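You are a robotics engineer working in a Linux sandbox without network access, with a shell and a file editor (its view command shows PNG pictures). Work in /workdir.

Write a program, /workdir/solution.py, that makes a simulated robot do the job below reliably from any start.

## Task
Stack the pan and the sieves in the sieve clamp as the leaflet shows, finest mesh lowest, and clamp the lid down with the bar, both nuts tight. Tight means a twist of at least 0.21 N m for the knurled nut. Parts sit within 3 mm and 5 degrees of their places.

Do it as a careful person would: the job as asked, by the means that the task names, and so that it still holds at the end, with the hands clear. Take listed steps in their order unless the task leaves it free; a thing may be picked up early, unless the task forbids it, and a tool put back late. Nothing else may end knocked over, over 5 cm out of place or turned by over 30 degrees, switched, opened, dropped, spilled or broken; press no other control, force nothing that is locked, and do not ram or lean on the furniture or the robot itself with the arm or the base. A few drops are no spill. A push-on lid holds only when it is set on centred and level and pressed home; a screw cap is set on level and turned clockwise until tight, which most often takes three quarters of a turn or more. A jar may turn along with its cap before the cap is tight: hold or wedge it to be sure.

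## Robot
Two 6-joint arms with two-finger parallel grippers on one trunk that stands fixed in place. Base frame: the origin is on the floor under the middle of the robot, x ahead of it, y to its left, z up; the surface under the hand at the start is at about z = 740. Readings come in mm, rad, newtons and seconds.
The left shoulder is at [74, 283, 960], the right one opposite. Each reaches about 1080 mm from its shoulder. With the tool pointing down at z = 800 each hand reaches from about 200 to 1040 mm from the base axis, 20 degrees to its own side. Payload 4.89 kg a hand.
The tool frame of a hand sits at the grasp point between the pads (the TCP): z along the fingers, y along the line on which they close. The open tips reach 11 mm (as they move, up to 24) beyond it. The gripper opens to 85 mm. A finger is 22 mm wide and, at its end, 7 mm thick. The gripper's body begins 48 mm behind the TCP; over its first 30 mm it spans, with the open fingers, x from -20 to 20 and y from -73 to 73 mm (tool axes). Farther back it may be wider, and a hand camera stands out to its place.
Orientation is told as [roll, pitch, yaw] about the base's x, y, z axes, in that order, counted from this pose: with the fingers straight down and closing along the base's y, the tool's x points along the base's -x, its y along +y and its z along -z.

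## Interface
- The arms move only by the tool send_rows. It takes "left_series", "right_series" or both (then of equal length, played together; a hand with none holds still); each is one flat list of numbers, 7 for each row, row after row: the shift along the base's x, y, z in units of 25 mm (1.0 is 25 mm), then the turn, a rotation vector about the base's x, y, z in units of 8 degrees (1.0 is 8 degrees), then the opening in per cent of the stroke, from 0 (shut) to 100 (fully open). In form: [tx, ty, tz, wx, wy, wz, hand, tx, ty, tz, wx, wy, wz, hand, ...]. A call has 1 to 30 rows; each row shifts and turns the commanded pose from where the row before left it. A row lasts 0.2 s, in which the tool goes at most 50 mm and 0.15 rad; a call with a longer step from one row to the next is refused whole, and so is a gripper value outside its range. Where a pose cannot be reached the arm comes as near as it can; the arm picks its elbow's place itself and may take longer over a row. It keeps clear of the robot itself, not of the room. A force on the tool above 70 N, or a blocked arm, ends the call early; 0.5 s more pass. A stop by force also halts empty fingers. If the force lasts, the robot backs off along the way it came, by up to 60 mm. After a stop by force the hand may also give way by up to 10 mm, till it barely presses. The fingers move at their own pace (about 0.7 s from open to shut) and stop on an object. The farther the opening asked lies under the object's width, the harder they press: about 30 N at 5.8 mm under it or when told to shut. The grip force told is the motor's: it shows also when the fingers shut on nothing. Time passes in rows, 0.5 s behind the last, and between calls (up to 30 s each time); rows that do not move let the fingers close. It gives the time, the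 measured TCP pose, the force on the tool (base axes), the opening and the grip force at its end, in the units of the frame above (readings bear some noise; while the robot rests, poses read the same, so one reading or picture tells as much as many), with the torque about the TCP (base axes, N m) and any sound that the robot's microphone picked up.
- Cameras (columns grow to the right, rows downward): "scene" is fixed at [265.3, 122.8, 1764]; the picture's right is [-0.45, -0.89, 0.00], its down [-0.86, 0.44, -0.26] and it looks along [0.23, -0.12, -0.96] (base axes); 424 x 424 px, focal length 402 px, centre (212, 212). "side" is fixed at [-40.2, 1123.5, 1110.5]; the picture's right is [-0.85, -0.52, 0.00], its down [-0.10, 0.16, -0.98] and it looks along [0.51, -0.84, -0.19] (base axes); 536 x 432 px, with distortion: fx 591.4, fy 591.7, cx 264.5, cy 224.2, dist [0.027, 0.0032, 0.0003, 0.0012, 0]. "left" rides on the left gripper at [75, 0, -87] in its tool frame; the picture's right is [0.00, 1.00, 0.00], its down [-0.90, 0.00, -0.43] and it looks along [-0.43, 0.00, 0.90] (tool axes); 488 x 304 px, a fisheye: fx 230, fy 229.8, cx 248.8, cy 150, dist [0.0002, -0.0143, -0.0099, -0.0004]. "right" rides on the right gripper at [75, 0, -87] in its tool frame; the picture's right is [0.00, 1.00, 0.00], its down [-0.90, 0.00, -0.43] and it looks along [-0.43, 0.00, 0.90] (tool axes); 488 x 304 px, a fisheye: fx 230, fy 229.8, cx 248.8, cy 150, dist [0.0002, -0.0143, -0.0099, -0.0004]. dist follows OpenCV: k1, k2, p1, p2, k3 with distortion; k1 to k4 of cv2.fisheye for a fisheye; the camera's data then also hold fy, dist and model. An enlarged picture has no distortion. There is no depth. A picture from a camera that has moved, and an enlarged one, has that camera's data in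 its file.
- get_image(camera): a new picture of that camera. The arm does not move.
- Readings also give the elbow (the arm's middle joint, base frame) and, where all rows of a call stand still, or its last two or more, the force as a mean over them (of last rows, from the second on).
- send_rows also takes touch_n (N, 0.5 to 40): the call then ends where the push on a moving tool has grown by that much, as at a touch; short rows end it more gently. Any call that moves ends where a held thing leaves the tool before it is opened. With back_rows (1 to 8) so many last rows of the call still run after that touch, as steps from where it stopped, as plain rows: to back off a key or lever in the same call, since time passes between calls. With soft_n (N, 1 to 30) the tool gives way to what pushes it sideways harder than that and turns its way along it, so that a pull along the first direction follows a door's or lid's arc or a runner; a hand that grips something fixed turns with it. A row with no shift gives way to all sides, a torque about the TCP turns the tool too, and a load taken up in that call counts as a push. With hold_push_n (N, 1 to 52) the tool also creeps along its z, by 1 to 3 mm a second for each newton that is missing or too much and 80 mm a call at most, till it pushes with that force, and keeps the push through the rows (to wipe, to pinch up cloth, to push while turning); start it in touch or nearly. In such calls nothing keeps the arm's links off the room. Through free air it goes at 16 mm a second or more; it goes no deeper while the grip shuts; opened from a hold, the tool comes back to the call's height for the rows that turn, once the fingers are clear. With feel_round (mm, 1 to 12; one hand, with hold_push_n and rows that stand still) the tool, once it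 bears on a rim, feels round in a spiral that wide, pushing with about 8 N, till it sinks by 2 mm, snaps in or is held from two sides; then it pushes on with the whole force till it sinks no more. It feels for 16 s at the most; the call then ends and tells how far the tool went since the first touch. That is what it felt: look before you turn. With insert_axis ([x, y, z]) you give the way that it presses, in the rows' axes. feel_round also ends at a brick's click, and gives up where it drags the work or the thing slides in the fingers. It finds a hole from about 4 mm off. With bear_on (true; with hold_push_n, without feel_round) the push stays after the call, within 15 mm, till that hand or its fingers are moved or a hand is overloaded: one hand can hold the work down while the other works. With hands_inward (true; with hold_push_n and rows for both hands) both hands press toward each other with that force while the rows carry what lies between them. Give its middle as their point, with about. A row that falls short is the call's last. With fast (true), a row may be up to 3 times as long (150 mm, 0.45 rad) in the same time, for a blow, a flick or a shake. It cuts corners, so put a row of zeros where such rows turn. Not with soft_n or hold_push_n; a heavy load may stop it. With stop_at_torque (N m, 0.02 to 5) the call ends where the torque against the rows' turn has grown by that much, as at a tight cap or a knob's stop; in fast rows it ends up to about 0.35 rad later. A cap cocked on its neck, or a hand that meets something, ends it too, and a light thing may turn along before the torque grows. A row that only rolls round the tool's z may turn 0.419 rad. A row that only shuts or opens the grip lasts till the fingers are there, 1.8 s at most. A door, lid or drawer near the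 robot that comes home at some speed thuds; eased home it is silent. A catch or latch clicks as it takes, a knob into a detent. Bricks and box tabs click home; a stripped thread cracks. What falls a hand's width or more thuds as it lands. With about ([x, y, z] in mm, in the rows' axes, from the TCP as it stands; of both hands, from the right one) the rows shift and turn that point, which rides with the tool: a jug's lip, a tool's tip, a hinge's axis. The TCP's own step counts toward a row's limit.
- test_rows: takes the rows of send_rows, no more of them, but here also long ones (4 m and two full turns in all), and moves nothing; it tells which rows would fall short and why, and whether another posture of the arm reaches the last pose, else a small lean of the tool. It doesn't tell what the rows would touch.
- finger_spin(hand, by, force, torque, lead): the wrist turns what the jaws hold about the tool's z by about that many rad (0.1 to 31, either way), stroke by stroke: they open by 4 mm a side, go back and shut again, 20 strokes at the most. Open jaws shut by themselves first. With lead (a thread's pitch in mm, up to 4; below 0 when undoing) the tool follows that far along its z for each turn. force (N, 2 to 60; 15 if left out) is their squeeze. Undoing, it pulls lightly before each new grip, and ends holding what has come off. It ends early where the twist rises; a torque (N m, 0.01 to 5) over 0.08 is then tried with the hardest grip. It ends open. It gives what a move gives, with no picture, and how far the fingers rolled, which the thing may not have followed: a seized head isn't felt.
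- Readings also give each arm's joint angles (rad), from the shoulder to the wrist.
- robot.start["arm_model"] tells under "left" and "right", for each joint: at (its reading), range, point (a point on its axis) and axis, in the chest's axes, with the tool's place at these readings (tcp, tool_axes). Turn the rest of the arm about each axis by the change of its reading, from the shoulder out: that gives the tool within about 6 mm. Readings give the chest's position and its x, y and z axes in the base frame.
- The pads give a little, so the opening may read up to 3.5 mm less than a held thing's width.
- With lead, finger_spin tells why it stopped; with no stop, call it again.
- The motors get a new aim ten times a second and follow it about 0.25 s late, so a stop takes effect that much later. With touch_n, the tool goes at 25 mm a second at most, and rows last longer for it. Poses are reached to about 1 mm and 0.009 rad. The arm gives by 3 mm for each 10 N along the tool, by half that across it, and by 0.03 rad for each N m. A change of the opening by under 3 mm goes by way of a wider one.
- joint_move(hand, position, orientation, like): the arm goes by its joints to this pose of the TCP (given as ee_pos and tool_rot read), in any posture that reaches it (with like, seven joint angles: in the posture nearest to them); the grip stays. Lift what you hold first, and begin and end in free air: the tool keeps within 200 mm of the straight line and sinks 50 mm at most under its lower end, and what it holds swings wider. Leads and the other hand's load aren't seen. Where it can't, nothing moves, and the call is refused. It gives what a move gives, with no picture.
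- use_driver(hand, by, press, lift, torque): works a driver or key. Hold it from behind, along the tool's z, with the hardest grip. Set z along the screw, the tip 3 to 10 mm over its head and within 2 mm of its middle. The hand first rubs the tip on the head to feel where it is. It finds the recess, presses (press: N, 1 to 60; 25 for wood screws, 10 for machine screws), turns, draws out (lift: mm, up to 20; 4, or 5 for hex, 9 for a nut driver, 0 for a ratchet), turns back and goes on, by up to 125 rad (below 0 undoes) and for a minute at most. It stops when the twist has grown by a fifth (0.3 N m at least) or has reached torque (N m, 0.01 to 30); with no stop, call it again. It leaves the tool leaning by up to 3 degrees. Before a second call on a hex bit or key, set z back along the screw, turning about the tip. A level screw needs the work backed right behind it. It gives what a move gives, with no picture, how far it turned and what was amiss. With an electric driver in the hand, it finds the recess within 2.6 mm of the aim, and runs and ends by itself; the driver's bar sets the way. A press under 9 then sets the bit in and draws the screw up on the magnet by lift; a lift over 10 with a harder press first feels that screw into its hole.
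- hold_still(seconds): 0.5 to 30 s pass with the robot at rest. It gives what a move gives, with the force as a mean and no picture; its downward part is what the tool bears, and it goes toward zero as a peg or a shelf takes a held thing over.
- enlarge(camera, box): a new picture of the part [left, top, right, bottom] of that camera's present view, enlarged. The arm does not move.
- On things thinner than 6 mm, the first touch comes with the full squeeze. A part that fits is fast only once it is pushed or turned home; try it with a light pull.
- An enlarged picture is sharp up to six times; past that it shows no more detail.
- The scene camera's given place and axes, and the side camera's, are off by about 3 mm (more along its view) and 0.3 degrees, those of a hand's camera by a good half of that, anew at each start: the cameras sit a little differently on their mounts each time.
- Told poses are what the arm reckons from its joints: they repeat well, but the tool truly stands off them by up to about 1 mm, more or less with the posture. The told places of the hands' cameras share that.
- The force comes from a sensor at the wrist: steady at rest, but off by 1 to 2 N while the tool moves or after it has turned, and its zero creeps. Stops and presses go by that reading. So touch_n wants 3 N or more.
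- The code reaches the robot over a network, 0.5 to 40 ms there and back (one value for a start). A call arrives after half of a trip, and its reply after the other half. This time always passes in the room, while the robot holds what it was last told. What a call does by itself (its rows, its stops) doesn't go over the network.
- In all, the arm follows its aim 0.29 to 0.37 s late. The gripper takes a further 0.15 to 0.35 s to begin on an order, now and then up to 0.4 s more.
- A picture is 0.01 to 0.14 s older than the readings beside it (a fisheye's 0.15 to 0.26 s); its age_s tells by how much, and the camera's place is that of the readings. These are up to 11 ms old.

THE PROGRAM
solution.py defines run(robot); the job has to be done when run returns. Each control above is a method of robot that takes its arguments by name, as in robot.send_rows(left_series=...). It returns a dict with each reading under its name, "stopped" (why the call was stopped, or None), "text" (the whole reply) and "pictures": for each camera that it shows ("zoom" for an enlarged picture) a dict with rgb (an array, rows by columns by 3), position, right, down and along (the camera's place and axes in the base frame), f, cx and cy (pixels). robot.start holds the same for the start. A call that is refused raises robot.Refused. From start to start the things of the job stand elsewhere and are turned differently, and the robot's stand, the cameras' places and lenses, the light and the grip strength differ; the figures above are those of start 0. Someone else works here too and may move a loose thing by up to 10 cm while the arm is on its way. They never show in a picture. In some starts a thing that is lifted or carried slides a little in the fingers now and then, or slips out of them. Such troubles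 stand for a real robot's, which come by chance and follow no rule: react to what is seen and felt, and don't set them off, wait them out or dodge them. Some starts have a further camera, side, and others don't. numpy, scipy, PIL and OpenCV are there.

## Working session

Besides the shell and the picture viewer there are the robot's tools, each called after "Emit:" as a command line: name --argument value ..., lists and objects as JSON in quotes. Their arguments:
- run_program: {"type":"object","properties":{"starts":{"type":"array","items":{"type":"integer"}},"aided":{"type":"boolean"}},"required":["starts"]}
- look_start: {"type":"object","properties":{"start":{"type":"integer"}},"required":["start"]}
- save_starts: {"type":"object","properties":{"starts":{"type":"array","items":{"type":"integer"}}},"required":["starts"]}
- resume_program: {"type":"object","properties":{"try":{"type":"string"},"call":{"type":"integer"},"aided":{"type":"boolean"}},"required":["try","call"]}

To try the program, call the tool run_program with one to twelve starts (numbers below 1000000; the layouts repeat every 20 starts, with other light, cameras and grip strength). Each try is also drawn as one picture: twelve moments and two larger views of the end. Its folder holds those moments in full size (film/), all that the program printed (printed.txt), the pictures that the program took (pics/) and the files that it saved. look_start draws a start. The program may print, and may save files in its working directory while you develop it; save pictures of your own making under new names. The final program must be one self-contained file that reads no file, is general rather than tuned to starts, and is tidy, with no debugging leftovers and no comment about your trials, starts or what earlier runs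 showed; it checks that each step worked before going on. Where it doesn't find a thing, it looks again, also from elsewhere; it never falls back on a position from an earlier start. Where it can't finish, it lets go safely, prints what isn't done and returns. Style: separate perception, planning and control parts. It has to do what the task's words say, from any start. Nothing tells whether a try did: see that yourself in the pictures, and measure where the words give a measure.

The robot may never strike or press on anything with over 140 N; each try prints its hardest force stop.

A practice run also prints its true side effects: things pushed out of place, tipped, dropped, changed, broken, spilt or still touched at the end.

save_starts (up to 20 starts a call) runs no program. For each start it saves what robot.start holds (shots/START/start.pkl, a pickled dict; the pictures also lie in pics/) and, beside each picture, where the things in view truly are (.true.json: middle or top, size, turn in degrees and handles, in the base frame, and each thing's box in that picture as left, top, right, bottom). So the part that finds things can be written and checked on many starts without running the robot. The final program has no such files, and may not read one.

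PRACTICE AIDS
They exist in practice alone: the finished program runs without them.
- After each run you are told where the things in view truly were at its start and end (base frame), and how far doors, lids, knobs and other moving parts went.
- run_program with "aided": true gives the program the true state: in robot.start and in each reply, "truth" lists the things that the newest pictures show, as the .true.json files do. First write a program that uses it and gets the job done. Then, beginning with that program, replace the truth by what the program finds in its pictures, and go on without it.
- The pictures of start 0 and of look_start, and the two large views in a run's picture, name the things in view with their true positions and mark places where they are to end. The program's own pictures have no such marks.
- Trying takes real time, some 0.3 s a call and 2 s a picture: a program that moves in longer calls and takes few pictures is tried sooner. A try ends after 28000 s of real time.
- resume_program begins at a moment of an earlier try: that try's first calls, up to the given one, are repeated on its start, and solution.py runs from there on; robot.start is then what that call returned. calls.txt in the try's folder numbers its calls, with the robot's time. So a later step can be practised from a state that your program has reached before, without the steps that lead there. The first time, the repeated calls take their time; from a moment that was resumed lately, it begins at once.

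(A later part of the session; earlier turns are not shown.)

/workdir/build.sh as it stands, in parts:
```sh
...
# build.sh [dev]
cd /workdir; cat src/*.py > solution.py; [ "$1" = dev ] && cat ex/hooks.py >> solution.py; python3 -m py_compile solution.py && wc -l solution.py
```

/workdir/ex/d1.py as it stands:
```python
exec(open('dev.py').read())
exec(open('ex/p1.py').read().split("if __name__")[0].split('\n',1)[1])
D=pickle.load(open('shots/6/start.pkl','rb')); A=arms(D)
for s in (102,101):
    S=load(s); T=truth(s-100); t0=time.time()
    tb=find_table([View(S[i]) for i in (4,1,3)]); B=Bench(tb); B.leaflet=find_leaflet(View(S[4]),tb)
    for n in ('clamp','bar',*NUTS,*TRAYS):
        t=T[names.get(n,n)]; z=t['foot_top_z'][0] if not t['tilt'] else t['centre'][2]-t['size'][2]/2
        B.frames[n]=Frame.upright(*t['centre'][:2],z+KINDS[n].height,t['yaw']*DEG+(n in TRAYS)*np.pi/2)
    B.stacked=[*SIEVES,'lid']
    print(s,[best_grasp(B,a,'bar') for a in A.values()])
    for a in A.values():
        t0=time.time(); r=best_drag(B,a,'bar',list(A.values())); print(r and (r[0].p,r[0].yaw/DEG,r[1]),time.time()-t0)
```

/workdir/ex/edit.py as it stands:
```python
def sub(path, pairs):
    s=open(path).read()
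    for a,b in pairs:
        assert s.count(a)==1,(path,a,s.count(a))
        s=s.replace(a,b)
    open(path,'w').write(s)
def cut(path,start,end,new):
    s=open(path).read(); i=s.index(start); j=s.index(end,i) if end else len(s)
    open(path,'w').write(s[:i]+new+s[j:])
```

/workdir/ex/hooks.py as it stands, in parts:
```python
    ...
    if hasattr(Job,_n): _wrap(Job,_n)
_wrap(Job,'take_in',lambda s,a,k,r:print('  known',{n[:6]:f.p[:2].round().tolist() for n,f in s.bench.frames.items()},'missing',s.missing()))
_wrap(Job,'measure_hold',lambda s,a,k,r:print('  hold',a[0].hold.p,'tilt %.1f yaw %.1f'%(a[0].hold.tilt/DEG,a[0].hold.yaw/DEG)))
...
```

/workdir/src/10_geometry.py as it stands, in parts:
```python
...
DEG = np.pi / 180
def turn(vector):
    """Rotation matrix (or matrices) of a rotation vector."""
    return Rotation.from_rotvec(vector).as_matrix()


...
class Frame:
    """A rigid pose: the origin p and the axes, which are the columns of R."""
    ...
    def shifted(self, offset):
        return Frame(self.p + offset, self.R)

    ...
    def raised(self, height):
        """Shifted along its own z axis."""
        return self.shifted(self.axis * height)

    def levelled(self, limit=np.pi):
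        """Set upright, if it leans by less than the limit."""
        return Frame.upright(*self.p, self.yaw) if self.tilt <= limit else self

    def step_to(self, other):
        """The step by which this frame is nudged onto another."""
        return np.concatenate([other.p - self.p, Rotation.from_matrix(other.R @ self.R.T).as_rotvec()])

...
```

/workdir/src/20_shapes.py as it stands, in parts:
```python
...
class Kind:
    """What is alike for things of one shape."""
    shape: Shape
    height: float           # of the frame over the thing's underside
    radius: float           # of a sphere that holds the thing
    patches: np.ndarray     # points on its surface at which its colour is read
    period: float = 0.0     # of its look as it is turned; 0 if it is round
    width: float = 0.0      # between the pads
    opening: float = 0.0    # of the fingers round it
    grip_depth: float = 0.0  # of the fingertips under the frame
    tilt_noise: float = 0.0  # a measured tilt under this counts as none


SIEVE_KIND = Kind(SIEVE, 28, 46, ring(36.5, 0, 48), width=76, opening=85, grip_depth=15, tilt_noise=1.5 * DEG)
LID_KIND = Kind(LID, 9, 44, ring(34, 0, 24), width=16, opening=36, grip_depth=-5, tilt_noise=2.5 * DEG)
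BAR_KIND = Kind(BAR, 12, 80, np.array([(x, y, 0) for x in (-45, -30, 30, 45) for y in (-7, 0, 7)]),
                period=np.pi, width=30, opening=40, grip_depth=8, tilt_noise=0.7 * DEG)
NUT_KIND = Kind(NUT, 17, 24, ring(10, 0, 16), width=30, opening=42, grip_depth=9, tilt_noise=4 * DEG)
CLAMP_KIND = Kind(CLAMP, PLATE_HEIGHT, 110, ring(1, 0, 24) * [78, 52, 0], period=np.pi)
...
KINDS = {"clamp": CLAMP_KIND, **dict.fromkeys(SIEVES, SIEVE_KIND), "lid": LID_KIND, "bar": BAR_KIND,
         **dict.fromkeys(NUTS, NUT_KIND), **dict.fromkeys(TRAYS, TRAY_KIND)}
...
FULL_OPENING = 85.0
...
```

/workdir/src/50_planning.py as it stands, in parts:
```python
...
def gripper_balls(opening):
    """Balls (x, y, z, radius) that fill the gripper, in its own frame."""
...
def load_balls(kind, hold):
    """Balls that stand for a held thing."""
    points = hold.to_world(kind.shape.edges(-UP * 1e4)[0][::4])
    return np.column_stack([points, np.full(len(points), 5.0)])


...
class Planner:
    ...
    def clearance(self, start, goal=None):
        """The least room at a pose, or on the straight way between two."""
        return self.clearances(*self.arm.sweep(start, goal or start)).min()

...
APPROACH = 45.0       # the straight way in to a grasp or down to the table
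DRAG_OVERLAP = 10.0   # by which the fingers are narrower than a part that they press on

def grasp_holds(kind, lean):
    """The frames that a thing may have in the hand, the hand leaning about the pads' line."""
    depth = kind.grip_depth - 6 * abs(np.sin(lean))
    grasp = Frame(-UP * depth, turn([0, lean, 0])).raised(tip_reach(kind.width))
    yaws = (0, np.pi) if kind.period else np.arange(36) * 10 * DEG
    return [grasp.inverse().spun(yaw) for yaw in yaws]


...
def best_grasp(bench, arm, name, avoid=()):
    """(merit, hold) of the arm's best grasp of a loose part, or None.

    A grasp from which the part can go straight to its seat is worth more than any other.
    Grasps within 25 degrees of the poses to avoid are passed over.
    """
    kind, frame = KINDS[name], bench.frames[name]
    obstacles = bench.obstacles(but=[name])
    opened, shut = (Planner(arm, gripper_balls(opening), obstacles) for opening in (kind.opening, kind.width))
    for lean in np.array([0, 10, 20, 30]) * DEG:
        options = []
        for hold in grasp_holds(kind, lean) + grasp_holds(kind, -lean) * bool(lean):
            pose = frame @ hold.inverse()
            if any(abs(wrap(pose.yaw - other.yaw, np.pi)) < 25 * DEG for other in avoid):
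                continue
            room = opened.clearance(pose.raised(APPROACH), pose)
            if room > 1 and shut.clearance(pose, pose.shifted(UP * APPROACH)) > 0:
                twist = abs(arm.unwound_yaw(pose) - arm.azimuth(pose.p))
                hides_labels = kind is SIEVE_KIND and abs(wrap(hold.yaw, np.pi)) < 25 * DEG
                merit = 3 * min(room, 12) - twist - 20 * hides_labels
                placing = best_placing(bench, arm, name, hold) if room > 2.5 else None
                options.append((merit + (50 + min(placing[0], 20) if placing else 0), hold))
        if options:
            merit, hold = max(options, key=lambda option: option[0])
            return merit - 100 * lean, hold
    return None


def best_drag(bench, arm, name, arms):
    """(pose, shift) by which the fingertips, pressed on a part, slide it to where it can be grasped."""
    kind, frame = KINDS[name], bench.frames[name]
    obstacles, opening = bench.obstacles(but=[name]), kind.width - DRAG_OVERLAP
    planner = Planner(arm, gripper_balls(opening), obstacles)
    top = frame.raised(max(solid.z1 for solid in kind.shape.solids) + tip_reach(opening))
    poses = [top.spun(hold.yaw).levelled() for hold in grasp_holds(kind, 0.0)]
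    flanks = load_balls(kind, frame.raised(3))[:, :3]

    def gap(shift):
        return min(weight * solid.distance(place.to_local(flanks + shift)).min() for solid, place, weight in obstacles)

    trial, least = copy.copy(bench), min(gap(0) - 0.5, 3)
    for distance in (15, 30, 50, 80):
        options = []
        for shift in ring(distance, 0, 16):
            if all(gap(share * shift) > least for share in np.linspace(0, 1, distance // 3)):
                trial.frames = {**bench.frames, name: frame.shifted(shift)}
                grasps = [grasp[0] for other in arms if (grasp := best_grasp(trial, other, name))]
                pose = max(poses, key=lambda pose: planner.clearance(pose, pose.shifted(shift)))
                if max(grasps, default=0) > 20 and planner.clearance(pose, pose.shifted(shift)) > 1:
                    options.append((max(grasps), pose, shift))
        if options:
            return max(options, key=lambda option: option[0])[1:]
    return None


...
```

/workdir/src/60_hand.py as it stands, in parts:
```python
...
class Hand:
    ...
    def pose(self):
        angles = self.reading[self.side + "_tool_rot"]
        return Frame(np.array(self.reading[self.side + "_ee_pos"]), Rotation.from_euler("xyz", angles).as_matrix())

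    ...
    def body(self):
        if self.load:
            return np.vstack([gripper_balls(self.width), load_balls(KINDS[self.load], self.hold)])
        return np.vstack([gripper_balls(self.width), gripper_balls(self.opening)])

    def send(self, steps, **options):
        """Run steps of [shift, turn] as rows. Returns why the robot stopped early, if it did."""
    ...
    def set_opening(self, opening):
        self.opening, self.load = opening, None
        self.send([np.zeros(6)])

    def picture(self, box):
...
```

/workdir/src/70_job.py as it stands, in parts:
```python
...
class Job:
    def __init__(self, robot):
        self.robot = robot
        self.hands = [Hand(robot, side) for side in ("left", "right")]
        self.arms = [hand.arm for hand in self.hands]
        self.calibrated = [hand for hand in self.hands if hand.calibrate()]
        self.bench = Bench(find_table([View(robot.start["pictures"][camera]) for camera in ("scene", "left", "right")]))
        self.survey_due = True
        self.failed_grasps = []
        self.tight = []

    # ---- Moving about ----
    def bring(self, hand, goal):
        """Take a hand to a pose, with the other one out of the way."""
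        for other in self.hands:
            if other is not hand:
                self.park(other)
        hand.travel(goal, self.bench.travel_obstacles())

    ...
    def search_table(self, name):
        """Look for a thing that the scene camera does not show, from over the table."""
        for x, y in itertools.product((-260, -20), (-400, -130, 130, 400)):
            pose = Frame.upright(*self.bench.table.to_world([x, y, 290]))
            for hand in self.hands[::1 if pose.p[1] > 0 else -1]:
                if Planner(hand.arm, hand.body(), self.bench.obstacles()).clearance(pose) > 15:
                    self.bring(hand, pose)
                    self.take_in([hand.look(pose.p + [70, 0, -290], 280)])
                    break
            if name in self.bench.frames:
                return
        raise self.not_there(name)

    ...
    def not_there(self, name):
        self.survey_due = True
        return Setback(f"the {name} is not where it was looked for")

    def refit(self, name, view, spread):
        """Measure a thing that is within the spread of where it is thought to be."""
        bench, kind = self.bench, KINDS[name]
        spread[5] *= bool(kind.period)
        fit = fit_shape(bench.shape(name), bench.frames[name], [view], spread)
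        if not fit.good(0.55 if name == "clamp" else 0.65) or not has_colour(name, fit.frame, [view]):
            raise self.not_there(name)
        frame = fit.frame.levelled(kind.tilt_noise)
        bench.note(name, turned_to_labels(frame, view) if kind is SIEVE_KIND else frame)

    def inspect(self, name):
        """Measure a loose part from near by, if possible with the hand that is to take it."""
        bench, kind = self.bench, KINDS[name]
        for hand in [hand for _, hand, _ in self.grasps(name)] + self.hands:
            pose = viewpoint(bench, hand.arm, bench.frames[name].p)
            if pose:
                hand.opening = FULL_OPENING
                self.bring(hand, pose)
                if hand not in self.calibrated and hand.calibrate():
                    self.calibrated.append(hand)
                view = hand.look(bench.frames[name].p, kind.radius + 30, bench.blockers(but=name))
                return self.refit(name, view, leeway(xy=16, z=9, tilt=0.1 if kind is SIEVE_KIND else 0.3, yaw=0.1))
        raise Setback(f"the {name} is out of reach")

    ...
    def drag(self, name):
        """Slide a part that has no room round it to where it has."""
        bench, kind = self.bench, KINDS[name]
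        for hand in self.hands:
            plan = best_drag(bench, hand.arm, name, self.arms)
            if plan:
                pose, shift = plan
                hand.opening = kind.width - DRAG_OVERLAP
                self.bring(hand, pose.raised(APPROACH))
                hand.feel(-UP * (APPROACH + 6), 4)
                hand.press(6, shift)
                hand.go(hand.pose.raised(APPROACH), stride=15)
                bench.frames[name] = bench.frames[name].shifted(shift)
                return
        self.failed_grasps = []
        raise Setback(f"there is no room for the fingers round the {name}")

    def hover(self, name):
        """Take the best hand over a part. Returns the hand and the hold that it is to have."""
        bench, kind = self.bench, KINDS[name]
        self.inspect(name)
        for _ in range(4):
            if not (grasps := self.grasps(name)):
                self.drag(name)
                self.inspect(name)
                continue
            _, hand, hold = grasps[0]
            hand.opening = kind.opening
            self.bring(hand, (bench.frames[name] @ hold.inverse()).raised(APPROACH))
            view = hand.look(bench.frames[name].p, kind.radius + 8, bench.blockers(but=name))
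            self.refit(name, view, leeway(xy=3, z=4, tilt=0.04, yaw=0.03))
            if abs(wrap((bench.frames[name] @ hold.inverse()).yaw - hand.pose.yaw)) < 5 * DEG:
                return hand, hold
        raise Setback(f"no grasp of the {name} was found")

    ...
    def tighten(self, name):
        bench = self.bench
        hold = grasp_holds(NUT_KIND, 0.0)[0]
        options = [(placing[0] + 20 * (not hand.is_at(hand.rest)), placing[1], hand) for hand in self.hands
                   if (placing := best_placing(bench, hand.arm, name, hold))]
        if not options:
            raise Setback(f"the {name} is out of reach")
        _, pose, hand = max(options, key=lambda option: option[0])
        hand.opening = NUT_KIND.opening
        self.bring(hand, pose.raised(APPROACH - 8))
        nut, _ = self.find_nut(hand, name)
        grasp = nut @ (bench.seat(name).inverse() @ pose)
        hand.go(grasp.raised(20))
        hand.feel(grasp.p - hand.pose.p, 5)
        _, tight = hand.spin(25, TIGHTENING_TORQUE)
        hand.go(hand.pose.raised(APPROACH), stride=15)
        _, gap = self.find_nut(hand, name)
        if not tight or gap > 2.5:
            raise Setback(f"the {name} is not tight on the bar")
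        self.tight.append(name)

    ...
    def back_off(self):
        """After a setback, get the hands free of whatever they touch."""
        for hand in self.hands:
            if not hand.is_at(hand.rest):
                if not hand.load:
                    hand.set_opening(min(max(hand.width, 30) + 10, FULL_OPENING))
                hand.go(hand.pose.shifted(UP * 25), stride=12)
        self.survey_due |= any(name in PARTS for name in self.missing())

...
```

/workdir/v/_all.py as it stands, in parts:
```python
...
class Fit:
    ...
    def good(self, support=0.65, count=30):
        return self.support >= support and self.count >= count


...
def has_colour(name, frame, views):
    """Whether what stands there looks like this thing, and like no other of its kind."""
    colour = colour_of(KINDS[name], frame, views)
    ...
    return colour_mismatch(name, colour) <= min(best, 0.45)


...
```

```bash
cd /workdir && python3 - <<'EOF'
exec(open('ex/edit.py').read())
sub('src/10_geometry.py',[("""    def step_to(self, other):""","""    def unrolled(self, limit):
        \"\"\"Rolled about its own x axis until its y axis is level, if that takes less than the limit.\"\"\"
        roll = np.arctan2(self.R[2, 1], self.R[2, 2])
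        return Frame(self.p, self.R @ turn([-roll, 0, 0])) if abs(roll) <= limit else self

    def step_to(self, other):""")])
sub('src/20_shapes.py',[
("    grip_depth: float = 0.0  # of the fingertips under the frame\n","    grip_depths: tuple = ()  # of the fingertips under the frame, the best first\n"),
("grip_depth=15","grip_depths=(19, 13)"),("grip_depth=-5","grip_depths=(-4,)"),("grip_depth=8","grip_depths=(10, 7)"),("grip_depth=9","grip_depths=(13, 8)")])
sub('src/50_planning.py',[
("""def grasp_holds(kind, lean):
    \"\"\"The frames that a thing may have in the hand, the hand leaning about the pads' line.\"\"\"
    depth = kind.grip_depth - 6 * abs(np.sin(lean))
""","""def grasp_holds(kind, lean=0.0, depth=None):
    \"\"\"The frames that a thing may have in the hand, the hand leaning about the pads' line.\"\"\"
    depth = (depth or kind.grip_depths[0]) - 6 * abs(np.sin(lean))
"""),
("for hold in grasp_holds(kind, 0.0)]","for hold in grasp_holds(kind)]"),
("""        for hold in grasp_holds(kind, lean) + grasp_holds(kind, -lean) * bool(lean):
""","""        for hold, shallow in ((hold, depth != kind.grip_depths[0]) for depth in kind.grip_depths
                              for way in {lean, -lean} for hold in grasp_holds(kind, way, depth)):
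"""),
("- 20 * hides_labels","- 20 * hides_labels - 15 * shallow"),
])
sub('src/60_hand.py',[
("""        if self.load:
            return np.vstack([gripper_balls(self.width), load_balls(KINDS[self.load], self.hold)])
        return np.vstack([gripper_balls(self.width), gripper_balls(self.opening)])
""","""        balls = gripper_balls(self.width)
        return np.vstack([balls, load_balls(KINDS[self.load], self.hold)]) if self.load else balls
"""),
("""        self.opening, self.load = opening, None
        self.send([np.zeros(6)])
""","""        changed = opening != self.opening or abs(opening - self.width) > 2
        self.opening, self.load = opening, None
        if changed:
            self.send([np.zeros(6)])
""")])
sub('src/70_job.py',[
("""        if not fit.good(0.55 if name == "clamp" else 0.65) or not has_colour(name, fit.frame, [view]):
            raise self.not_there(name)
        frame = fit.frame.levelled(kind.tilt_noise)
""","""        if not (fit.good(0.55) if name == "clamp" else fit.good() and has_colour(name, fit.frame, [view])):
            raise self.not_there(name)
        frame = fit.frame.unrolled(6 * DEG * (name == "bar")).levelled(kind.tilt_noise)
"""),
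("""                hand.opening = FULL_OPENING
                self.bring(hand, pose)
""","""                self.bring(hand, pose)
                hand.set_opening(FULL_OPENING)
"""),
("                hand.opening = kind.width - DRAG_OVERLAP\n","                hand.set_opening(kind.width - DRAG_OVERLAP)\n"),
("""        bench, kind = self.bench, KINDS[name]
        for hand in self.hands:
            plan = best_drag""","""        bench, kind = self.bench, KINDS[name]
        self.failed_grasps = []
        for hand in self.hands:
            plan = best_drag"""),
("""                return
        self.failed_grasps = []
        raise""","""                return
        raise"""),
("            hand.opening = kind.opening\n","            hand.set_opening(kind.opening)\n"),
("        hand.opening = NUT_KIND.opening\n","        hand.set_opening(NUT_KIND.opening)\n"),
("grasp_holds(NUT_KIND, 0.0)","grasp_holds(NUT_KIND)"),
("""                if not hand.load:
                    hand.set_opening(min(max(hand.width, 30) + 10, FULL_OPENING))""","""                if not hand.load and hand.opening < hand.width - 3:
                    hand.set_opening(min(hand.width + 10, FULL_OPENING))"""),
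])
sub('src/50_planning.py',[("""                pose = max(poses, key=lambda pose: planner.clearance(pose, pose.shifted(shift)))
                if max(grasps, default=0) > 20 and planner.clearance(pose, pose.shifted(shift)) > 1:
""","""                room, pose = max(((min(planner.clearance(pose.raised(APPROACH), pose),
                                       planner.clearance(pose, pose.shifted(shift))), pose) for pose in poses),
                                 key=lambda option: option[0])
                if max(grasps, default=0) > 20 and room > 1:
"""),("for distance in (15, 30, 50, 80):","for distance in (20, 35, 55, 80):")])
s=open('ex/hooks.py').read().replace("n[:6]:f.p","n[:7]:f.p"); open('ex/hooks.py','w').write(s)
EOF
python3 ex/d1.py; ./build.sh dev
```

```text
102 [None, None]
None 1.0905606746673584
(array([ 732.  , -237.  ,  775.77]), np.float64(2.0), array([-7.65, 18.48,  0.  ])) 0.4408092498779297
101 [None, (np.float64(-9.164262067513473), Frame(p=array([  0. ,   0. , -16.2]), R=array([[1., 0., 0.],
       [0., 1., 0.],
       [0., 0., 1.]])))]
None 2.2734882831573486
(array([ 838.  , -521.  ,  782.77]), np.float64(9.999999999999996), array([ 7.65, 18.48,  0.  ])) 0.5415225028991699
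1588 solution.py
```

Emit:
run_program --starts '[121,122,125,126,127,128,129,130,131,132,133,135]'

```text
start 121: the program ran to its end; ended at 1007 s after 327 calls; force stops 0; side effects: none; picture: runs/017_start121/film.png
truly, at the start (base frame, mm): sieve clamp middle [536.0, -152.0, 843.0], turned -31.0 degrees; sieve pan middle [741.0, -110.0, 754.0], turned -18.0 degrees; purple sieve middle [862.0, -61.0, 754.0], turned 168.0 degrees; blue sieve middle [545.0, 264.0, 756.0], turned 66.0 degrees; green sieve middle [749.0, -328.0, 758.0], turned -117.0 degrees; yellow sieve middle [669.0, 135.0, 758.0], turned 179.0 degrees; orange sieve middle [819.0, 147.0, 758.0], turned 32.0 degrees; red sieve middle [517.0, 103.0, 754.0], turned -159.0 degrees; sieve lid middle [624.0, -4.0, 757.0], turned -177.0 degrees; clamp bar middle [838.0, -521.0, 753.0], turned 10.0 degrees; knurled nut middle [841.0, -365.0, 752.0], turned 177.0 degrees; knurled nut middle [921.0, -453.0, 751.0], turned 58.0 degrees; sieve clamp tray middle [745.0, -380.0, 746.0], turned -90.0 degrees; sieve tray middle [745.0, 170.0, 745.0], turned -90.0 degrees
truly, at the end (base frame, mm): sieve clamp middle [536.0, -152.0, 843.0], turned -30.0 degrees; sieve pan middle [535.0, -152.0, 772.0], turned -30.0 degrees; purple sieve middle [535.0, -152.0, 794.0], turned 149.0 degrees; blue sieve middle [535.0, -152.0, 816.0], turned 149.0 degrees; green sieve middle [536.0, -153.0, 838.0], turned -32.0 degrees; yellow sieve middle [536.0, -153.0, 860.0], turned 150.0 degrees; orange sieve middle [536.0, -152.0, 882.0], turned -32.0 degrees; red sieve middle [536.0, -152.0, 904.0], turned 148.0 degrees; sieve lid middle [536.0, -152.0, 929.0], turned 153.0 degrees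; clamp bar middle [536.0, -152.0, 927.0], turned -31.0 degrees; knurled nut middle [483.0, -121.0, 941.0], turned -149.0 degrees; knurled nut middle [589.0, -183.0, 941.0], turned 51.0 degrees
 90 tilt 0.2 F[-10.0, -4.9, 3.1] w 41.9 t 1007.0   err [-0.4  0.5  1.5]
Done.
END real 2095 cpu 56
-------------------------------------------------------------------------------------------------------------------------------------------------------------------------------------------------------------------------------------------------------------------------------------------------------------------------------------------------------------------------------------------------------------------------------------------------------------------------------------------------------------------------------------------------------------------------------------------------------------------------------------------------------------------------------------------------------------------------------------------------------------------------------------------------------------------------------------------------------------------------------------------------------------------------------------------------------------------------------------------------------------------------------------------------------------------------------------------------------------------------------------------------------------------------------------------------------------------------------------------------------------------------------------------------------------------------------------------------------------------------------------------------------------------------------------------------------------------------------------------------------------------------------------------------------------------------------------------------------------------------------------------------------------------------------------------------------------------------------------------------------------------------------------------------------------------------------------------------------------------------------------------------------------------------------------------------------------------------------------------------------------------------------------------------------------------------------------------------------------------------------------------------------------------------------------------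-----------------------------------------------------------------------------------------------------------------------------------------------------------------------------------------------------------------------------------------------------------------------------------------------------

start 122: the program ran to its end; ended at 1004 s after 326 calls; force stops 0; side effects: none; picture: runs/017_start122/film.png
truly, at the start (base frame, mm): sieve clamp middle [775.0, -102.0, 843.0], turned 109.0 degrees; sieve pan middle [518.0, -319.0, 754.0], turned 71.0 degrees; purple sieve middle [760.0, 229.0, 758.0], turned -176.0 degrees; blue sieve middle [637.0, 226.0, 758.0], turned -90.0 degrees; green sieve middle [853.0, -324.0, 758.0], turned -90.0 degrees; yellow sieve middle [555.0, -70.0, 754.0], turned -54.0 degrees; orange sieve middle [1030.0, 231.0, 754.0], turned -84.0 degrees; red sieve middle [741.0, 124.0, 758.0], turned 4.0 degrees; sieve lid middle [447.0, 65.0, 757.0], turned 76.0 degrees; clamp bar middle [732.0, -237.0, 746.0], turned 2.0 degrees; knurled nut middle [679.0, -336.0, 752.0], turned 40.0 degrees; knurled nut middle [870.0, -407.0, 752.0], turned 74.0 degrees; sieve tray middle [745.0, 170.0, 745.0], turned -90.0 degrees; sieve clamp tray middle [745.0, -380.0, 746.0], turned -90.0 degrees
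truly, at the end (base frame, mm): sieve clamp middle [775.0, -101.0, 843.0], turned 109.0 degrees; sieve pan middle [775.0, -102.0, 772.0], turned 108.0 degrees; purple sieve middle [774.0, -102.0, 794.0], turned 110.0 degrees; blue sieve middle [774.0, -102.0, 816.0], turned -72.0 degrees; green sieve middle [774.0, -102.0, 838.0], turned -72.0 degrees; yellow sieve middle [774.0, -102.0, 860.0], turned -70.0 degrees; orange sieve middle [774.0, -102.0, 882.0], turned -71.0 degrees; red sieve middle [774.0, -102.0, 904.0], turned -71.0 degrees; sieve lid middle [774.0, -102.0, 929.0], turned 50.0 degrees; clamp bar middle [775.0, -102.0, 927.0], turned -72.0 degrees; knurled nut middle [755.0, -43.0, 941.0], turned 75.0 degrees; knurled nut middle [795.0, -160.0, 941.0], turned 16.0 degrees
w 90 tilt 0.2 F[1.5, -0.5, -1.6] w 42.4 t 1004.2   err [ 1.   0.1 -0.1]
Done.
END real 1983 cpu 59
--------------------------------------------------------------------------------------------------------------------------------------------------------------------------------------------------------------------------------------------------------------------------------------------------------------------------------------------------------------------------------------------------------------------------------------------------------------------------------------------------------------------------------------------------------------------------------------------------------------------------------------------------------------------------------------------------------------------------------------------------------------------------------------------------------------------------------------------------------------------------------------------------------------------------------------------------------------------------------------------------------------------------------------------------------------------------------------------------------------------------------------------------------------------------------------------------------------------------------------------------------------------------------------------------------------------------------------------------------------------------------------------------------------------------------------------------------------------------------------------------------------------------------------------------------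----------------------------------------------------------------------------------------------------------------------------------------------------------------------------------------------------------------------------------------------------------------------------------------------------------------------------------------------------------------------------------------------------------------------------------------------------------------------------------------------------------------------------------------------------------------------------------------------------------------------------------------------------------------------------------------------------------------------------------------------------------------------------------------------------------------------------------------------------------------------------------------------------------------------------------------

start 125: the program ran to its end; ended at 1076 s after 334 calls; force stops 0; side effects: none; picture: runs/017_start125/film.png
truly, at the start (base frame, mm): sieve clamp middle [781.0, -70.0, 843.0], turned -9.0 degrees; sieve pan middle [614.0, -67.0, 754.0], turned -62.0 degrees; purple sieve middle [816.0, 97.0, 754.0], turned 156.0 degrees; blue sieve middle [686.0, 356.0, 758.0], turned 171.0 degrees; green sieve middle [841.0, -295.0, 758.0], turned -134.0 degrees; yellow sieve middle [656.0, 222.0, 758.0], turned 16.0 degrees; orange sieve middle [873.0, 375.0, 758.0], turned -52.0 degrees; red sieve middle [529.0, 63.0, 754.0], turned 47.0 degrees; sieve lid middle [492.0, 194.0, 757.0], turned 10.0 degrees; clamp bar middle [912.0, -404.0, 756.0], turned -160.0 degrees; knurled nut middle [678.0, -352.0, 752.0], turned 123.0 degrees; knurled nut middle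 [683.0, -408.0, 752.0], turned -8.0 degrees; sieve tray middle [746.0, 306.0, 745.0], turned -90.0 degrees; sieve clamp tray middle [731.0, -324.0, 746.0], turned -83.0 degrees
truly, at the end (base frame, mm): sieve clamp middle [781.0, -70.0, 843.0], turned -9.0 degrees; sieve pan middle [781.0, -71.0, 772.0], turned -8.0 degrees; purple sieve middle [782.0, -70.0, 794.0], turned 170.0 degrees; blue sieve middle [782.0, -70.0, 816.0], turned 169.0 degrees; green sieve middle [782.0, -70.0, 838.0], turned 170.0 degrees; yellow sieve middle [781.0, -71.0, 860.0], turned -9.0 degrees; orange sieve middle [781.0, -70.0, 882.0], turned 170.0 degrees; red sieve middle [781.0, -70.0, 904.0], turned -10.0 degrees; sieve lid middle [781.0, -71.0, 929.0], turned -2.0 degrees; clamp bar middle [782.0, -70.0, 927.0], turned 171.0 degrees; knurled nut middle [843.0, -80.0, 941.0], turned 87.0 degrees; knurled nut middle [720.0, -61.0, 941.0], turned 46.0 degrees
w 90 tilt 0.0 F[-2.9, 3.3, -1.9] w 42.0 t 1076.2   err [ 0.3  0.3 -0.2]
Done.
END real 2134 cpu 68
------------------------------------------------------------------------------------------------------------------------------------------------------------------------------------------------------------------------------------------------------------------------------------------------------------------------------------------------------------------------------------------------------------------------------------------------------------------------------------------------------------------------------------------------------------------------------------------------------------------------------------------------------------------------------------------------------------------------------------------------------------------------------------------------------------------------------------------------------------------------------------------------------------------------------------------------------------------------------------------------------------------------------------------------------------------------------------------------------------------------------------------------------------------------------------------------------------------------------------------------------------------------------------------------------------------------------------------------------------------------------------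------------------------------------------------------------------------------------------------------------------------------------------------------------------------------------------------------------------------------------------------------------------------------------------------------------------------------------------------------------------------------------------------------------------------------------------------------------------------------------------------------------------------------------------------------------------------------------------------------------------------------------------------------------------------------------------------------------------------------------------------------------------------------------------------------------------------------------------------------------------------------------------------------------------------------------------------------------------------------------------------------------------------------------------------------------------------------------------------------------

start 126: the program ran to its end; ended at 788 s after 336 calls; force stops 0; side effects: none; picture: runs/017_start126/film.png
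truly, at the start (base frame, mm): sieve clamp middle [690.0, 62.0, 843.0], turned -90.0 degrees; sieve pan middle [695.0, -174.0, 758.0], turned -90.0 degrees; purple sieve middle [823.0, 65.0, 754.0], turned -92.0 degrees; blue sieve middle [587.0, 376.0, 758.0], turned -90.0 degrees; green sieve middle [696.0, -274.0, 758.0], turned 94.0 degrees; yellow sieve middle [696.0, 265.0, 758.0], turned -90.0 degrees; orange sieve middle [803.0, 378.0, 758.0], turned -90.0 degrees; red sieve middle [378.0, 194.0, 754.0], turned 102.0 degrees; sieve lid middle [695.0, 377.0, 761.0], turned -90.0 degrees; clamp bar middle [540.0, 39.0, 746.0], turned -134.0 degrees; knurled nut middle [811.0, -363.0, 750.0], turned -157.0 degrees; knurled nut middle [871.0, -284.0, 751.0], turned 61.0 degrees; sieve clamp tray middle [695.0, -230.0, 746.0], turned -90.0 degrees; sieve tray middle [696.0, 321.0, 745.0], turned -90.0 degrees
truly, at the end (base frame, mm): sieve clamp middle [690.0, 62.0, 843.0], turned -90.0 degrees; sieve pan middle [689.0, 62.0, 772.0], turned -90.0 degrees; purple sieve middle [689.0, 61.0, 794.0], turned -90.0 degrees; blue sieve middle [689.0, 61.0, 816.0], turned -89.0 degrees; green sieve middle [689.0, 61.0, 838.0], turned 90.0 degrees; yellow sieve middle [690.0, 61.0, 859.0], turned -89.0 degrees; orange sieve middle [690.0, 61.0, 881.0], turned -90.0 degrees; red sieve middle [691.0, 60.0, 903.0], turned 90.0 degrees; sieve lid middle [691.0, 61.0, 928.0], turned -134.0 degrees; clamp bar middle [690.0, 61.0, 926.0], turned 90.0 degrees; knurled nut middle [811.0, -363.0, 750.0], turned -157.0 degrees; knurled nut middle [871.0, -284.0, 751.0], turned 61.0 degrees
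is not in the clamp; the first nut is not tight; the second nut is not tight
END real 1059 cpu 215
---------------------------------------------------------------------------------------------------------------------------------------------------------------------------------------------------------------------------------------------------------------------------------------------------------------------------------------------------------------------------------------------------------------------------------------------------------------------------------------------------------------------------------------------------------------------------------------------------------------------------------------------------------------------------------------------------------------------------------------------------------------------------------------------------------------------------------------------------------------------------------------------------------------------------------------------------------------------------------------------------------------------------------------------------------------------------------------------------------------------------------------------------------------------------------------------------------------------------------------------------------------------------------------------------------------------------------------------------------------------------------------------------------------------------------------------------------------------------------------------------------------------------------------------------------------------------------------------------------------------------------------------------------------------------------------------------------------------------------------------------------------------------------------------------------------------------------------------------------------------------------------------------------------------------------------------------------------------------------------------------------------------------------------------------------------------------------------------------------------------------------------------------------------------------------------------------------------------------------------------------------------------------------------------------------------------------------------------------------------------------------------------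---------------------------------------------------------------------------------------------------

start 127: the program ran to its end; ended at 963 s after 318 calls; force stops 0; side effects: none; picture: runs/017_start127/film.png
truly, at the start (base frame, mm): sieve clamp middle [662.0, -91.0, 843.0], turned -171.0 degrees; sieve pan middle [665.0, -269.0, 758.0], turned 149.0 degrees; purple sieve middle [806.0, 149.0, 758.0], turned 171.0 degrees; blue sieve middle [645.0, 275.0, 758.0], turned 116.0 degrees; green sieve middle [440.0, -111.0, 754.0], turned 73.0 degrees; yellow sieve middle [695.0, 164.0, 758.0], turned -90.0 degrees; orange sieve middle [775.0, 303.0, 758.0], turned -17.0 degrees; red sieve middle [587.0, 164.0, 758.0], turned -90.0 degrees; sieve lid middle [394.0, 239.0, 757.0], turned -167.0 degrees; clamp bar middle [867.0, -482.0, 746.0], turned 173.0 degrees; knurled nut middle [571.0, -411.0, 752.0], turned 171.0 degrees; knurled nut middle [908.0, -342.0, 748.0], turned 60.0 degrees; sieve tray middle [695.0, 220.0, 745.0], turned -90.0 degrees; sieve clamp tray middle [695.0, -330.0, 746.0], turned -90.0 degrees
truly, at the end (base frame, mm): sieve clamp middle [662.0, -91.0, 843.0], turned -171.0 degrees; sieve pan middle [662.0, -91.0, 772.0], turned -170.0 degrees; purple sieve middle [662.0, -91.0, 794.0], turned -170.0 degrees; blue sieve middle [662.0, -91.0, 816.0], turned 8.0 degrees; green sieve middle [662.0, -91.0, 838.0], turned 8.0 degrees; yellow sieve middle [663.0, -91.0, 860.0], turned -172.0 degrees; orange sieve middle [662.0, -91.0, 882.0], turned 9.0 degrees; red sieve middle [662.0, -92.0, 904.0], turned 9.0 degrees; sieve lid middle [662.0, -92.0, 929.0], turned 156.0 degrees; clamp bar middle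 [661.0, -92.0, 927.0], turned -171.0 degrees; knurled nut middle [723.0, -81.0, 941.0], turned -109.0 degrees; knurled nut middle [601.0, -101.0, 941.0], turned -6.0 degrees
yaw 90 tilt 0.0 F[-1.1, 0.5, 1.4] w 41.9 t 963.2   err [ 0.2 -1.  -0.5]
Done.
END real 1844 cpu 71
--------------------------------------------------------------------------------------------------------------------------------------------------------------------------------------------------------------------------------------------------------------------------------------------------------------------------------------------------------------------------------------------------------------------------------------------------------------------------------------------------------------------------------------------------------------------------------------------------------------------------------------------------------------------------------------------------------------------------------------------------------------------------------------------------------------------------------------------------------------------------------------------------------------------------------------------------------------------------------------------------------------------------------------------------------------------------------------------------------------------------------------------------------------------------------------------------------------------------------------------------------------------------------------------------------------------------------------------------------------------------------------------------------------------------------------------------------------------------------------------------------------------------------------------------------------------------------------------------------------------------------------------------------------------------------------------------------------------------------------------------------------------------------------------------------------------------------------------------------------------------------------------------------------------------------------------------------------------------------------------------------------------------------------------------------------------------------------------------------------------------------------------------------------------------------------------------------------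----------------------------------------------------------------------------------------------------------------------------------------------------------------------------------------------------------------------------------------------------------------------------------

start 128: the program ran to its end; ended at 940 s after 307 calls; force stops 0; side effects: none; picture: runs/017_start128/film.png
truly, at the start (base frame, mm): sieve clamp middle [599.0, -47.0, 843.0], turned -141.0 degrees; sieve pan middle [721.0, -326.0, 758.0], turned -13.0 degrees; purple sieve middle [782.0, 69.0, 756.0], turned 60.0 degrees; blue sieve middle [561.0, 276.0, 758.0], turned -88.0 degrees; green sieve middle [771.0, -138.0, 754.0], turned -112.0 degrees; yellow sieve middle [793.0, 187.0, 758.0], turned -2.0 degrees; orange sieve middle [777.0, 283.0, 758.0], turned -88.0 degrees; red sieve middle [546.0, 164.0, 758.0], turned -112.0 degrees; sieve lid middle [664.0, 223.0, 761.0], turned -114.0 degrees; clamp bar middle [587.0, -354.0, 757.0], turned -74.0 degrees; knurled nut middle [679.0, -187.0, 748.0], turned -115.0 degrees; knurled nut middle [817.0, -418.0, 752.0], turned 143.0 degrees; sieve clamp tray middle [675.0, -335.0, 746.0], turned -91.0 degrees; sieve tray middle [671.0, 224.0, 745.0], turned -88.0 degrees
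truly, at the end (base frame, mm): sieve clamp middle [599.0, -47.0, 843.0], turned -141.0 degrees; sieve pan middle [599.0, -47.0, 772.0], turned 38.0 degrees; purple sieve middle [599.0, -47.0, 794.0], turned 38.0 degrees; blue sieve middle [600.0, -47.0, 816.0], turned -142.0 degrees; green sieve middle [599.0, -47.0, 838.0], turned -142.0 degrees; yellow sieve middle [598.0, -47.0, 860.0], turned 38.0 degrees; orange sieve middle [599.0, -47.0, 882.0], turned -140.0 degrees; red sieve middle [600.0, -47.0, 904.0], turned -142.0 degrees; sieve lid middle [600.0, -47.0, 929.0], turned -119.0 degrees; clamp bar middle [599.0, -47.0, 927.0], turned 40.0 degrees; knurled nut middle [551.0, -86.0, 941.0], turned 116.0 degrees; knurled nut middle [647.0, -8.0, 941.0], turned -161.0 degrees
aw 90 tilt 0.2 F[1.2, -2.6, -0.9] w 42.5 t 940.5   err [-0.2 -0.2  0.4]
Done.
END real 1890 cpu 68
--------------------------------------------------------------------------------------------------------------------------------------------------------------------------------------------------------------------------------------------------------------------------------------------------------------------------------------------------------------------------------------------------------------------------------------------------------------------------------------------------------------------------------------------------------------------------------------------------------------------------------------------------------------------------------------------------------------------------------------------------------------------------------------------------------------------------------------------------------------------------------------------------------------------------------------------------------------------------------------------------------------------------------------------------------------------------------------------------------------------------------------------------------------------------------------------------------------------------------------------------------------------------------------------------------------------------------------------------------------------------------------------------------------------------------------------------------------------------------------------------------------------------------------------------------------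----------------------------------------------------------------------------------------------------------------------------------------------------------------------------------------------------------------------------------------------------------------------------------------------------------------------------------------------------------------------------------------------------------------------------------------------------------------------------------------------------------------------------------------------------------------------------------------------------------------------------------------------------------------------------------------------------------------------------------------------------------------------------------------------------------------------------------------------------------------------------------------------------------------------------------

start 129: the program ran to its end; ended at 896 s after 292 calls; force stops 0; side effects: none; picture: runs/017_start129/film.png
truly, at the start (base frame, mm): sieve clamp middle [532.0, 52.0, 843.0], turned 56.0 degrees; sieve pan middle [765.0, -180.0, 758.0], turned 127.0 degrees; purple sieve middle [813.0, 242.0, 758.0], turned 154.0 degrees; blue sieve middle [630.0, 391.0, 758.0], turned 66.0 degrees; green sieve middle [762.0, -300.0, 758.0], turned -36.0 degrees; yellow sieve middle [695.0, 264.0, 758.0], turned -90.0 degrees; orange sieve middle [809.0, 393.0, 758.0], turned -131.0 degrees; red sieve middle [587.0, 264.0, 758.0], turned -90.0 degrees; sieve lid middle [452.0, 347.0, 757.0], turned -80.0 degrees; clamp bar middle [533.0, -292.0, 757.0], turned -24.0 degrees; knurled nut middle [734.0, -396.0, 748.0], turned 106.0 degrees; knurled nut middle [816.0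, -44.0, 748.0], turned 46.0 degrees; sieve clamp tray middle [695.0, -230.0, 746.0], turned -90.0 degrees; sieve tray middle [695.0, 320.0, 745.0], turned -90.0 degrees
truly, at the end (base frame, mm): sieve clamp middle [532.0, 52.0, 843.0], turned 56.0 degrees; sieve pan middle [531.0, 52.0, 772.0], turned -125.0 degrees; purple sieve middle [532.0, 51.0, 794.0], turned -125.0 degrees; blue sieve middle [532.0, 52.0, 816.0], turned 55.0 degrees; green sieve middle [533.0, 52.0, 838.0], turned 55.0 degrees; yellow sieve middle [532.0, 51.0, 860.0], turned -126.0 degrees; orange sieve middle [532.0, 52.0, 882.0], turned 56.0 degrees; red sieve middle [532.0, 52.0, 904.0], turned -124.0 degrees; sieve lid middle [532.0, 52.0, 929.0], turned -114.0 degrees; clamp bar middle [531.0, 52.0, 927.0], turned 56.0 degrees; knurled nut middle [497.0, 1.0, 941.0], turned 79.0 degrees; knurled nut middle [566.0, 103.0, 941.0], turned 81.0 degrees
yaw 90 tilt 0.2 F[-2.7, 0.6, 3.3] w 42.4 t 895.9   err [ 0.2  0.6 -0.4]
Done.
END real 1828 cpu 54
----------------------------------------------------------------------------------------------------------------------------------------------------------------------------------------------------------------------------------------------------------------------------------------------------------------------------------------------------------------------------------------------------------------------------------------------------------------------------------------------------------------------------------------------------------------------------------------------------------------------------------------------------------------------------------------------------------------------------------------------------------------------------------------------------------------------------------------------------------------------------------------------------------------------------------------------------------------------------------------------------------------------------------------------------------------------------------------------------------------------------------------------------------------------------------------------------------------------------------------------------------------------------------------------------------------------------------------------------------------------------------------------------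--------------------------------------------------------------------------------------------------------------------------------------------------------------------------------------------------------------------------------------------------------------------------------------------------------------------------------------------------------------------------------------------------------------------------------------------------------------------------------------------------------------------------------------------------------------------------------------------------------------------------------------------------------------------------------------------------------------------------------------------------------------------------------------------------------------------------------------------------------------------------------------------------------------------------------------------------------------------------------------------------------------------------------------------------------------------------------------------

start 130: the program ran to its end; ended at 995 s after 324 calls; force stops 0; side effects: none; picture: runs/017_start130/film.png
truly, at the start (base frame, mm): sieve clamp middle [775.0, -6.0, 843.0], turned 72.0 degrees; sieve pan middle [544.0, -36.0, 754.0], turned 82.0 degrees; purple sieve middle [725.0, 205.0, 758.0], turned 11.0 degrees; blue sieve middle [554.0, 356.0, 758.0], turned -94.0 degrees; green sieve middle [717.0, -218.0, 758.0], turned -55.0 degrees; yellow sieve middle [522.0, 67.0, 754.0], turned -96.0 degrees; orange sieve middle [787.0, 339.0, 758.0], turned 40.0 degrees; red sieve middle [547.0, 244.0, 758.0], turned -94.0 degrees; sieve lid middle [662.0, 349.0, 761.0], turned -94.0 degrees;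 clamp bar middle [615.0, -332.0, 750.0], turned 26.0 degrees; knurled nut middle [417.0, -304.0, 748.0], turned 146.0 degrees; knurled nut middle [828.0, -202.0, 752.0], turned -164.0 degrees; sieve tray middle [658.0, 293.0, 745.0], turned -94.0 degrees; sieve clamp tray middle [695.0, -280.0, 746.0], turned -90.0 degrees
truly, at the end (base frame, mm): sieve clamp middle [775.0, -6.0, 843.0], turned 71.0 degrees; sieve pan middle [775.0, -6.0, 772.0], turned 71.0 degrees; purple sieve middle [774.0, -6.0, 794.0], turned -109.0 degrees; blue sieve middle [775.0, -6.0, 816.0], turned -110.0 degrees; green sieve middle [775.0, -6.0, 838.0], turned -109.0 degrees; yellow sieve middle [775.0, -6.0, 860.0], turned -109.0 degrees; orange sieve middle [774.0, -6.0, 882.0], turned 71.0 degrees; red sieve middle [774.0, -5.0, 904.0], turned -109.0 degrees; sieve lid middle [774.0, -6.0, 929.0], turned -112.0 degrees; clamp bar middle [775.0, -5.0, 927.0], turned 72.0 degrees; knurled nut middle [755.0, -65.0, 941.0], turned 85.0 degrees; knurled nut middle [794.0, 53.0, 941.0], turned -96.0 degrees
w -90 tilt 0.2 F[-2.5, 0.6, -0.3] w 42.5 t 994.7   err [-1.3  0.5 -0.1]
Done.
END real 2032 cpu 59
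------------------------------------------------------------------------------------------------------------------------------------------------------------------------------------------------------------------------------------------------------------------------------------------------------------------------------------------------------------------------------------------------------------------------------------------------------------------------------------------------------------------------------------------------------------------------------------------------------------------------------------------------------------------------------------------------------------------------------------------------------------------------------------------------------------------------------------------------------------------------------------------------------------------------------------------------------------------------------------------------------------------------------------------------------------------------------------------------------------------------------------------------------------------------------------------------------------------------------------------------------------------------------------------------------------------------------------------------------------------------------------------------------------------------------------------------------------------------------------------------------------------------------------------------------------------------------------------------------------------------------------------------------------------------------------------------------------------------------------------------------------------------------------------------------------------------------------------------------------------------------------------------------------------------------------------------------------------------------------------------------------------------------------------------------------------------------------------------------------------------------------------------------------------------------------------------------------------------------------------------------------------------------------------------------------------------------------------------------------------------------------------------------------------------------------------------------------------------------------------------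

start 131: the program ran to its end; ended at 1009 s after 340 calls; force stops 0; side effects: none; picture: runs/017_start131/film.png
truly, at the start (base frame, mm): sieve clamp middle [703.0, -17.0, 843.0], turned -22.0 degrees; sieve pan middle [344.0, -153.0, 754.0], turned -89.0 degrees; purple sieve middle [754.0, 186.0, 758.0], turned -65.0 degrees; blue sieve middle [537.0, 326.0, 758.0], turned -90.0 degrees; green sieve middle [662.0, -295.0, 758.0], turned 52.0 degrees; yellow sieve middle [645.0, 214.0, 758.0], turned -90.0 degrees; orange sieve middle [498.0, 11.0, 754.0], turned 44.0 degrees; red sieve middle [537.0, 214.0, 758.0], turned -90.0 degrees; sieve lid middle [645.0, 326.0, 761.0], turned -90.0 degrees; clamp bar middle [566.0, -336.0, 757.0], turned -79.0 degrees; knurled nut middle [526.0, -147.0, 750.0], turned 22.0 degrees; knurled nut middle [754.0, -358.0, 752.0], turned 16.0 degrees; sieve clamp tray middle [645.0, -280.0, 746.0], turned -90.0 degrees; sieve tray middle [645.0, 270.0, 745.0], turned -90.0 degrees; sieve stack leaflet middle [925.0, 40.0, 873.0], turned -91.0 degrees
truly, at the end (base frame, mm): sieve clamp middle [703.0, -17.0, 843.0], turned -22.0 degrees; sieve pan middle [703.0, -17.0, 772.0], turned -22.0 degrees; purple sieve middle [703.0, -16.0, 794.0], turned 157.0 degrees; blue sieve middle [703.0, -17.0, 816.0], turned 157.0 degrees; green sieve middle [703.0, -17.0, 838.0], turned 154.0 degrees; yellow sieve middle [703.0, -17.0, 860.0], turned 157.0 degrees; orange sieve middle [703.0, -17.0, 882.0], turned -23.0 degrees; red sieve middle [703.0, -17.0, 904.0], turned -22.0 degrees; sieve lid middle [703.0, -17.0, 929.0], turned -112.0 degrees; clamp bar middle [702.0, -17.0, 927.0], turned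 -22.0 degrees; knurled nut middle [760.0, -40.0, 941.0], turned -29.0 degrees; knurled nut middle [645.0, 6.0, 941.0], turned 61.0 degrees; sieve clamp tray middle [645.0, -280.0, 746.0], turned -90.0 degrees
 yaw 90 tilt 0.1 F[2.2, -0.9, -0.2] w 42.4 t 1009.1   err [0.  0.7 0. ]
Done.
END real 1888 cpu 68
---------------------------------------------------------------------------------------------------------------------------------------------------------------------------------------------------------------------------------------------------------------------------------------------------------------------------------------------------------------------------------------------------------------------------------------------------------------------------------------------------------------------------------------------------------------------------------------------------------------------------------------------------------------------------------------------------------------------------------------------------------------------------------------------------------------------------------------------------------------------------------------------------------------------------------------------------------------------------------------------------------------------------------------------------------------------------------------------------------------------------------------------------------------------------------------------------------------------------------------------------------------------------------------------------------------------------------------------------------------------------------------------------------------------------------------------------------------------------------------------------------------------------------------------------------------------------------------------------------------------------------------------------------------------------------------------------------------------------------------------------------------------------------------------------------------------------------------------------------------------------------------------------------------------------------------------------------------------------------------------------------------------------------------------------------------------------------------------------------------------------------------------------------------------------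---------------------------------------------------------------------------------------------------------------------------------------------------------------------------------------------------------------------------------------------------------------------------------------------------------------------

start 132: the program ran to its end; ended at 435 s after 227 calls; force stops 0; side effects: none; picture: runs/017_start132/film.png
truly, at the start (base frame, mm): sieve clamp middle [692.0, -166.0, 843.0], turned -177.0 degrees; sieve pan middle [423.0, -268.0, 754.0], turned -124.0 degrees; purple sieve middle [751.0, 109.0, 758.0], turned -92.0 degrees; blue sieve middle [331.0, 37.0, 754.0], turned 11.0 degrees; green sieve middle [642.0, -335.0, 758.0], turned -42.0 degrees; yellow sieve middle [657.0, 82.0, 758.0], turned -97.0 degrees; orange sieve middle [754.0, 221.0, 758.0], turned -92.0 degrees; red sieve middle [539.0, 230.0, 758.0], turned -77.0 degrees; sieve lid middle [646.0, 224.0, 761.0], turned -92.0 degrees; clamp bar middle [506.0, -80.0, 746.0], turned 94.0 degrees; knurled nut middle [536.0, -303.0, 752.0], turned 119.0 degrees; knurled nut middle [561.0, -436.0, 752.0], turned 115.0 degrees; sieve tray middle [645.0, 168.0, 745.0], turned -92.0 degrees; sieve clamp tray middle [645.0, -380.0, 746.0], turned -90.0 degrees; sieve stack leaflet middle [925.0, -105.0, 873.0], turned -90.0 degrees
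truly, at the end (base frame, mm): sieve clamp middle [692.0, -165.0, 843.0], turned -177.0 degrees; sieve pan middle [693.0, -165.0, 772.0], turned -177.0 degrees; purple sieve middle [693.0, -165.0, 794.0], turned -177.0 degrees; blue sieve middle [693.0, -164.0, 816.0], turned 3.0 degrees; green sieve middle [693.0, -164.0, 838.0], turned 3.0 degrees; yellow sieve middle [693.0, -165.0, 859.0], turned -177.0 degrees; orange sieve middle [693.0, -165.0, 881.0], turned 3.0 degrees; red sieve middle [693.0, -166.0, 903.0], turned 4.0 degrees; sieve lid middle [692.0, -165.0, 928.0], turned -135.0 degrees; clamp bar middle [691.0, -166.0, 926.0], turned -178.0 degrees; knurled nut middle [536.0, -303.0, 752.0], turned 119.0 degrees; knurled nut middle [561.0, -436.0, 752.0], turned 115.0 degrees; sieve stack leaflet middle [925.0, -105.0, 873.0], turned -90.0 degrees; sieve clamp tray middle [645.0, -380.0, 746.0], turned -90.0 degrees
t is not in the clamp; the first nut is not tight; the second nut is not tight
END real 818 cpu 43
-------------------------------------------------------------------------------------------------------------------------------------------------------------------------------------------------------------------------------------------------------------------------------------------------------------------------------------------------------------------------------------------------------------------------------------------------------------------------------------------------------------------------------------------------------------------------------------------------------------------------------------------------------------------------------------------------------------------------------------------------------------------------------------------------------------------------------------------------------------------------------------------------------------------------------------------------------------------------------------------------------------------------------------------------------------------------------------------------------------------------------------------------------------------------------------------------------------------------------------------------------------------------------------------------------------------------------------------------------------------------------------------------------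-----------------------------------------------------------------------------------------------------------------------------------------------------------------------------------------------------------------------------------------------------------------------------------------------------------------------------------------------------------------------------------------------------------------------------------------------------------------------------------------------------------------------------------------------------------------------------------------------------------------------------------------------------------------------------------------------------------------------------------------------------------------------------------------------------------------------------------------------------------------------------------------------------------------------------------------------------------------------------------------------------------------------------------------------------------------------------------------

start 133: the program ran to its end; ended at 1714 s after 332 calls; force stops 0; side effects: none; picture: runs/017_start133/film.png
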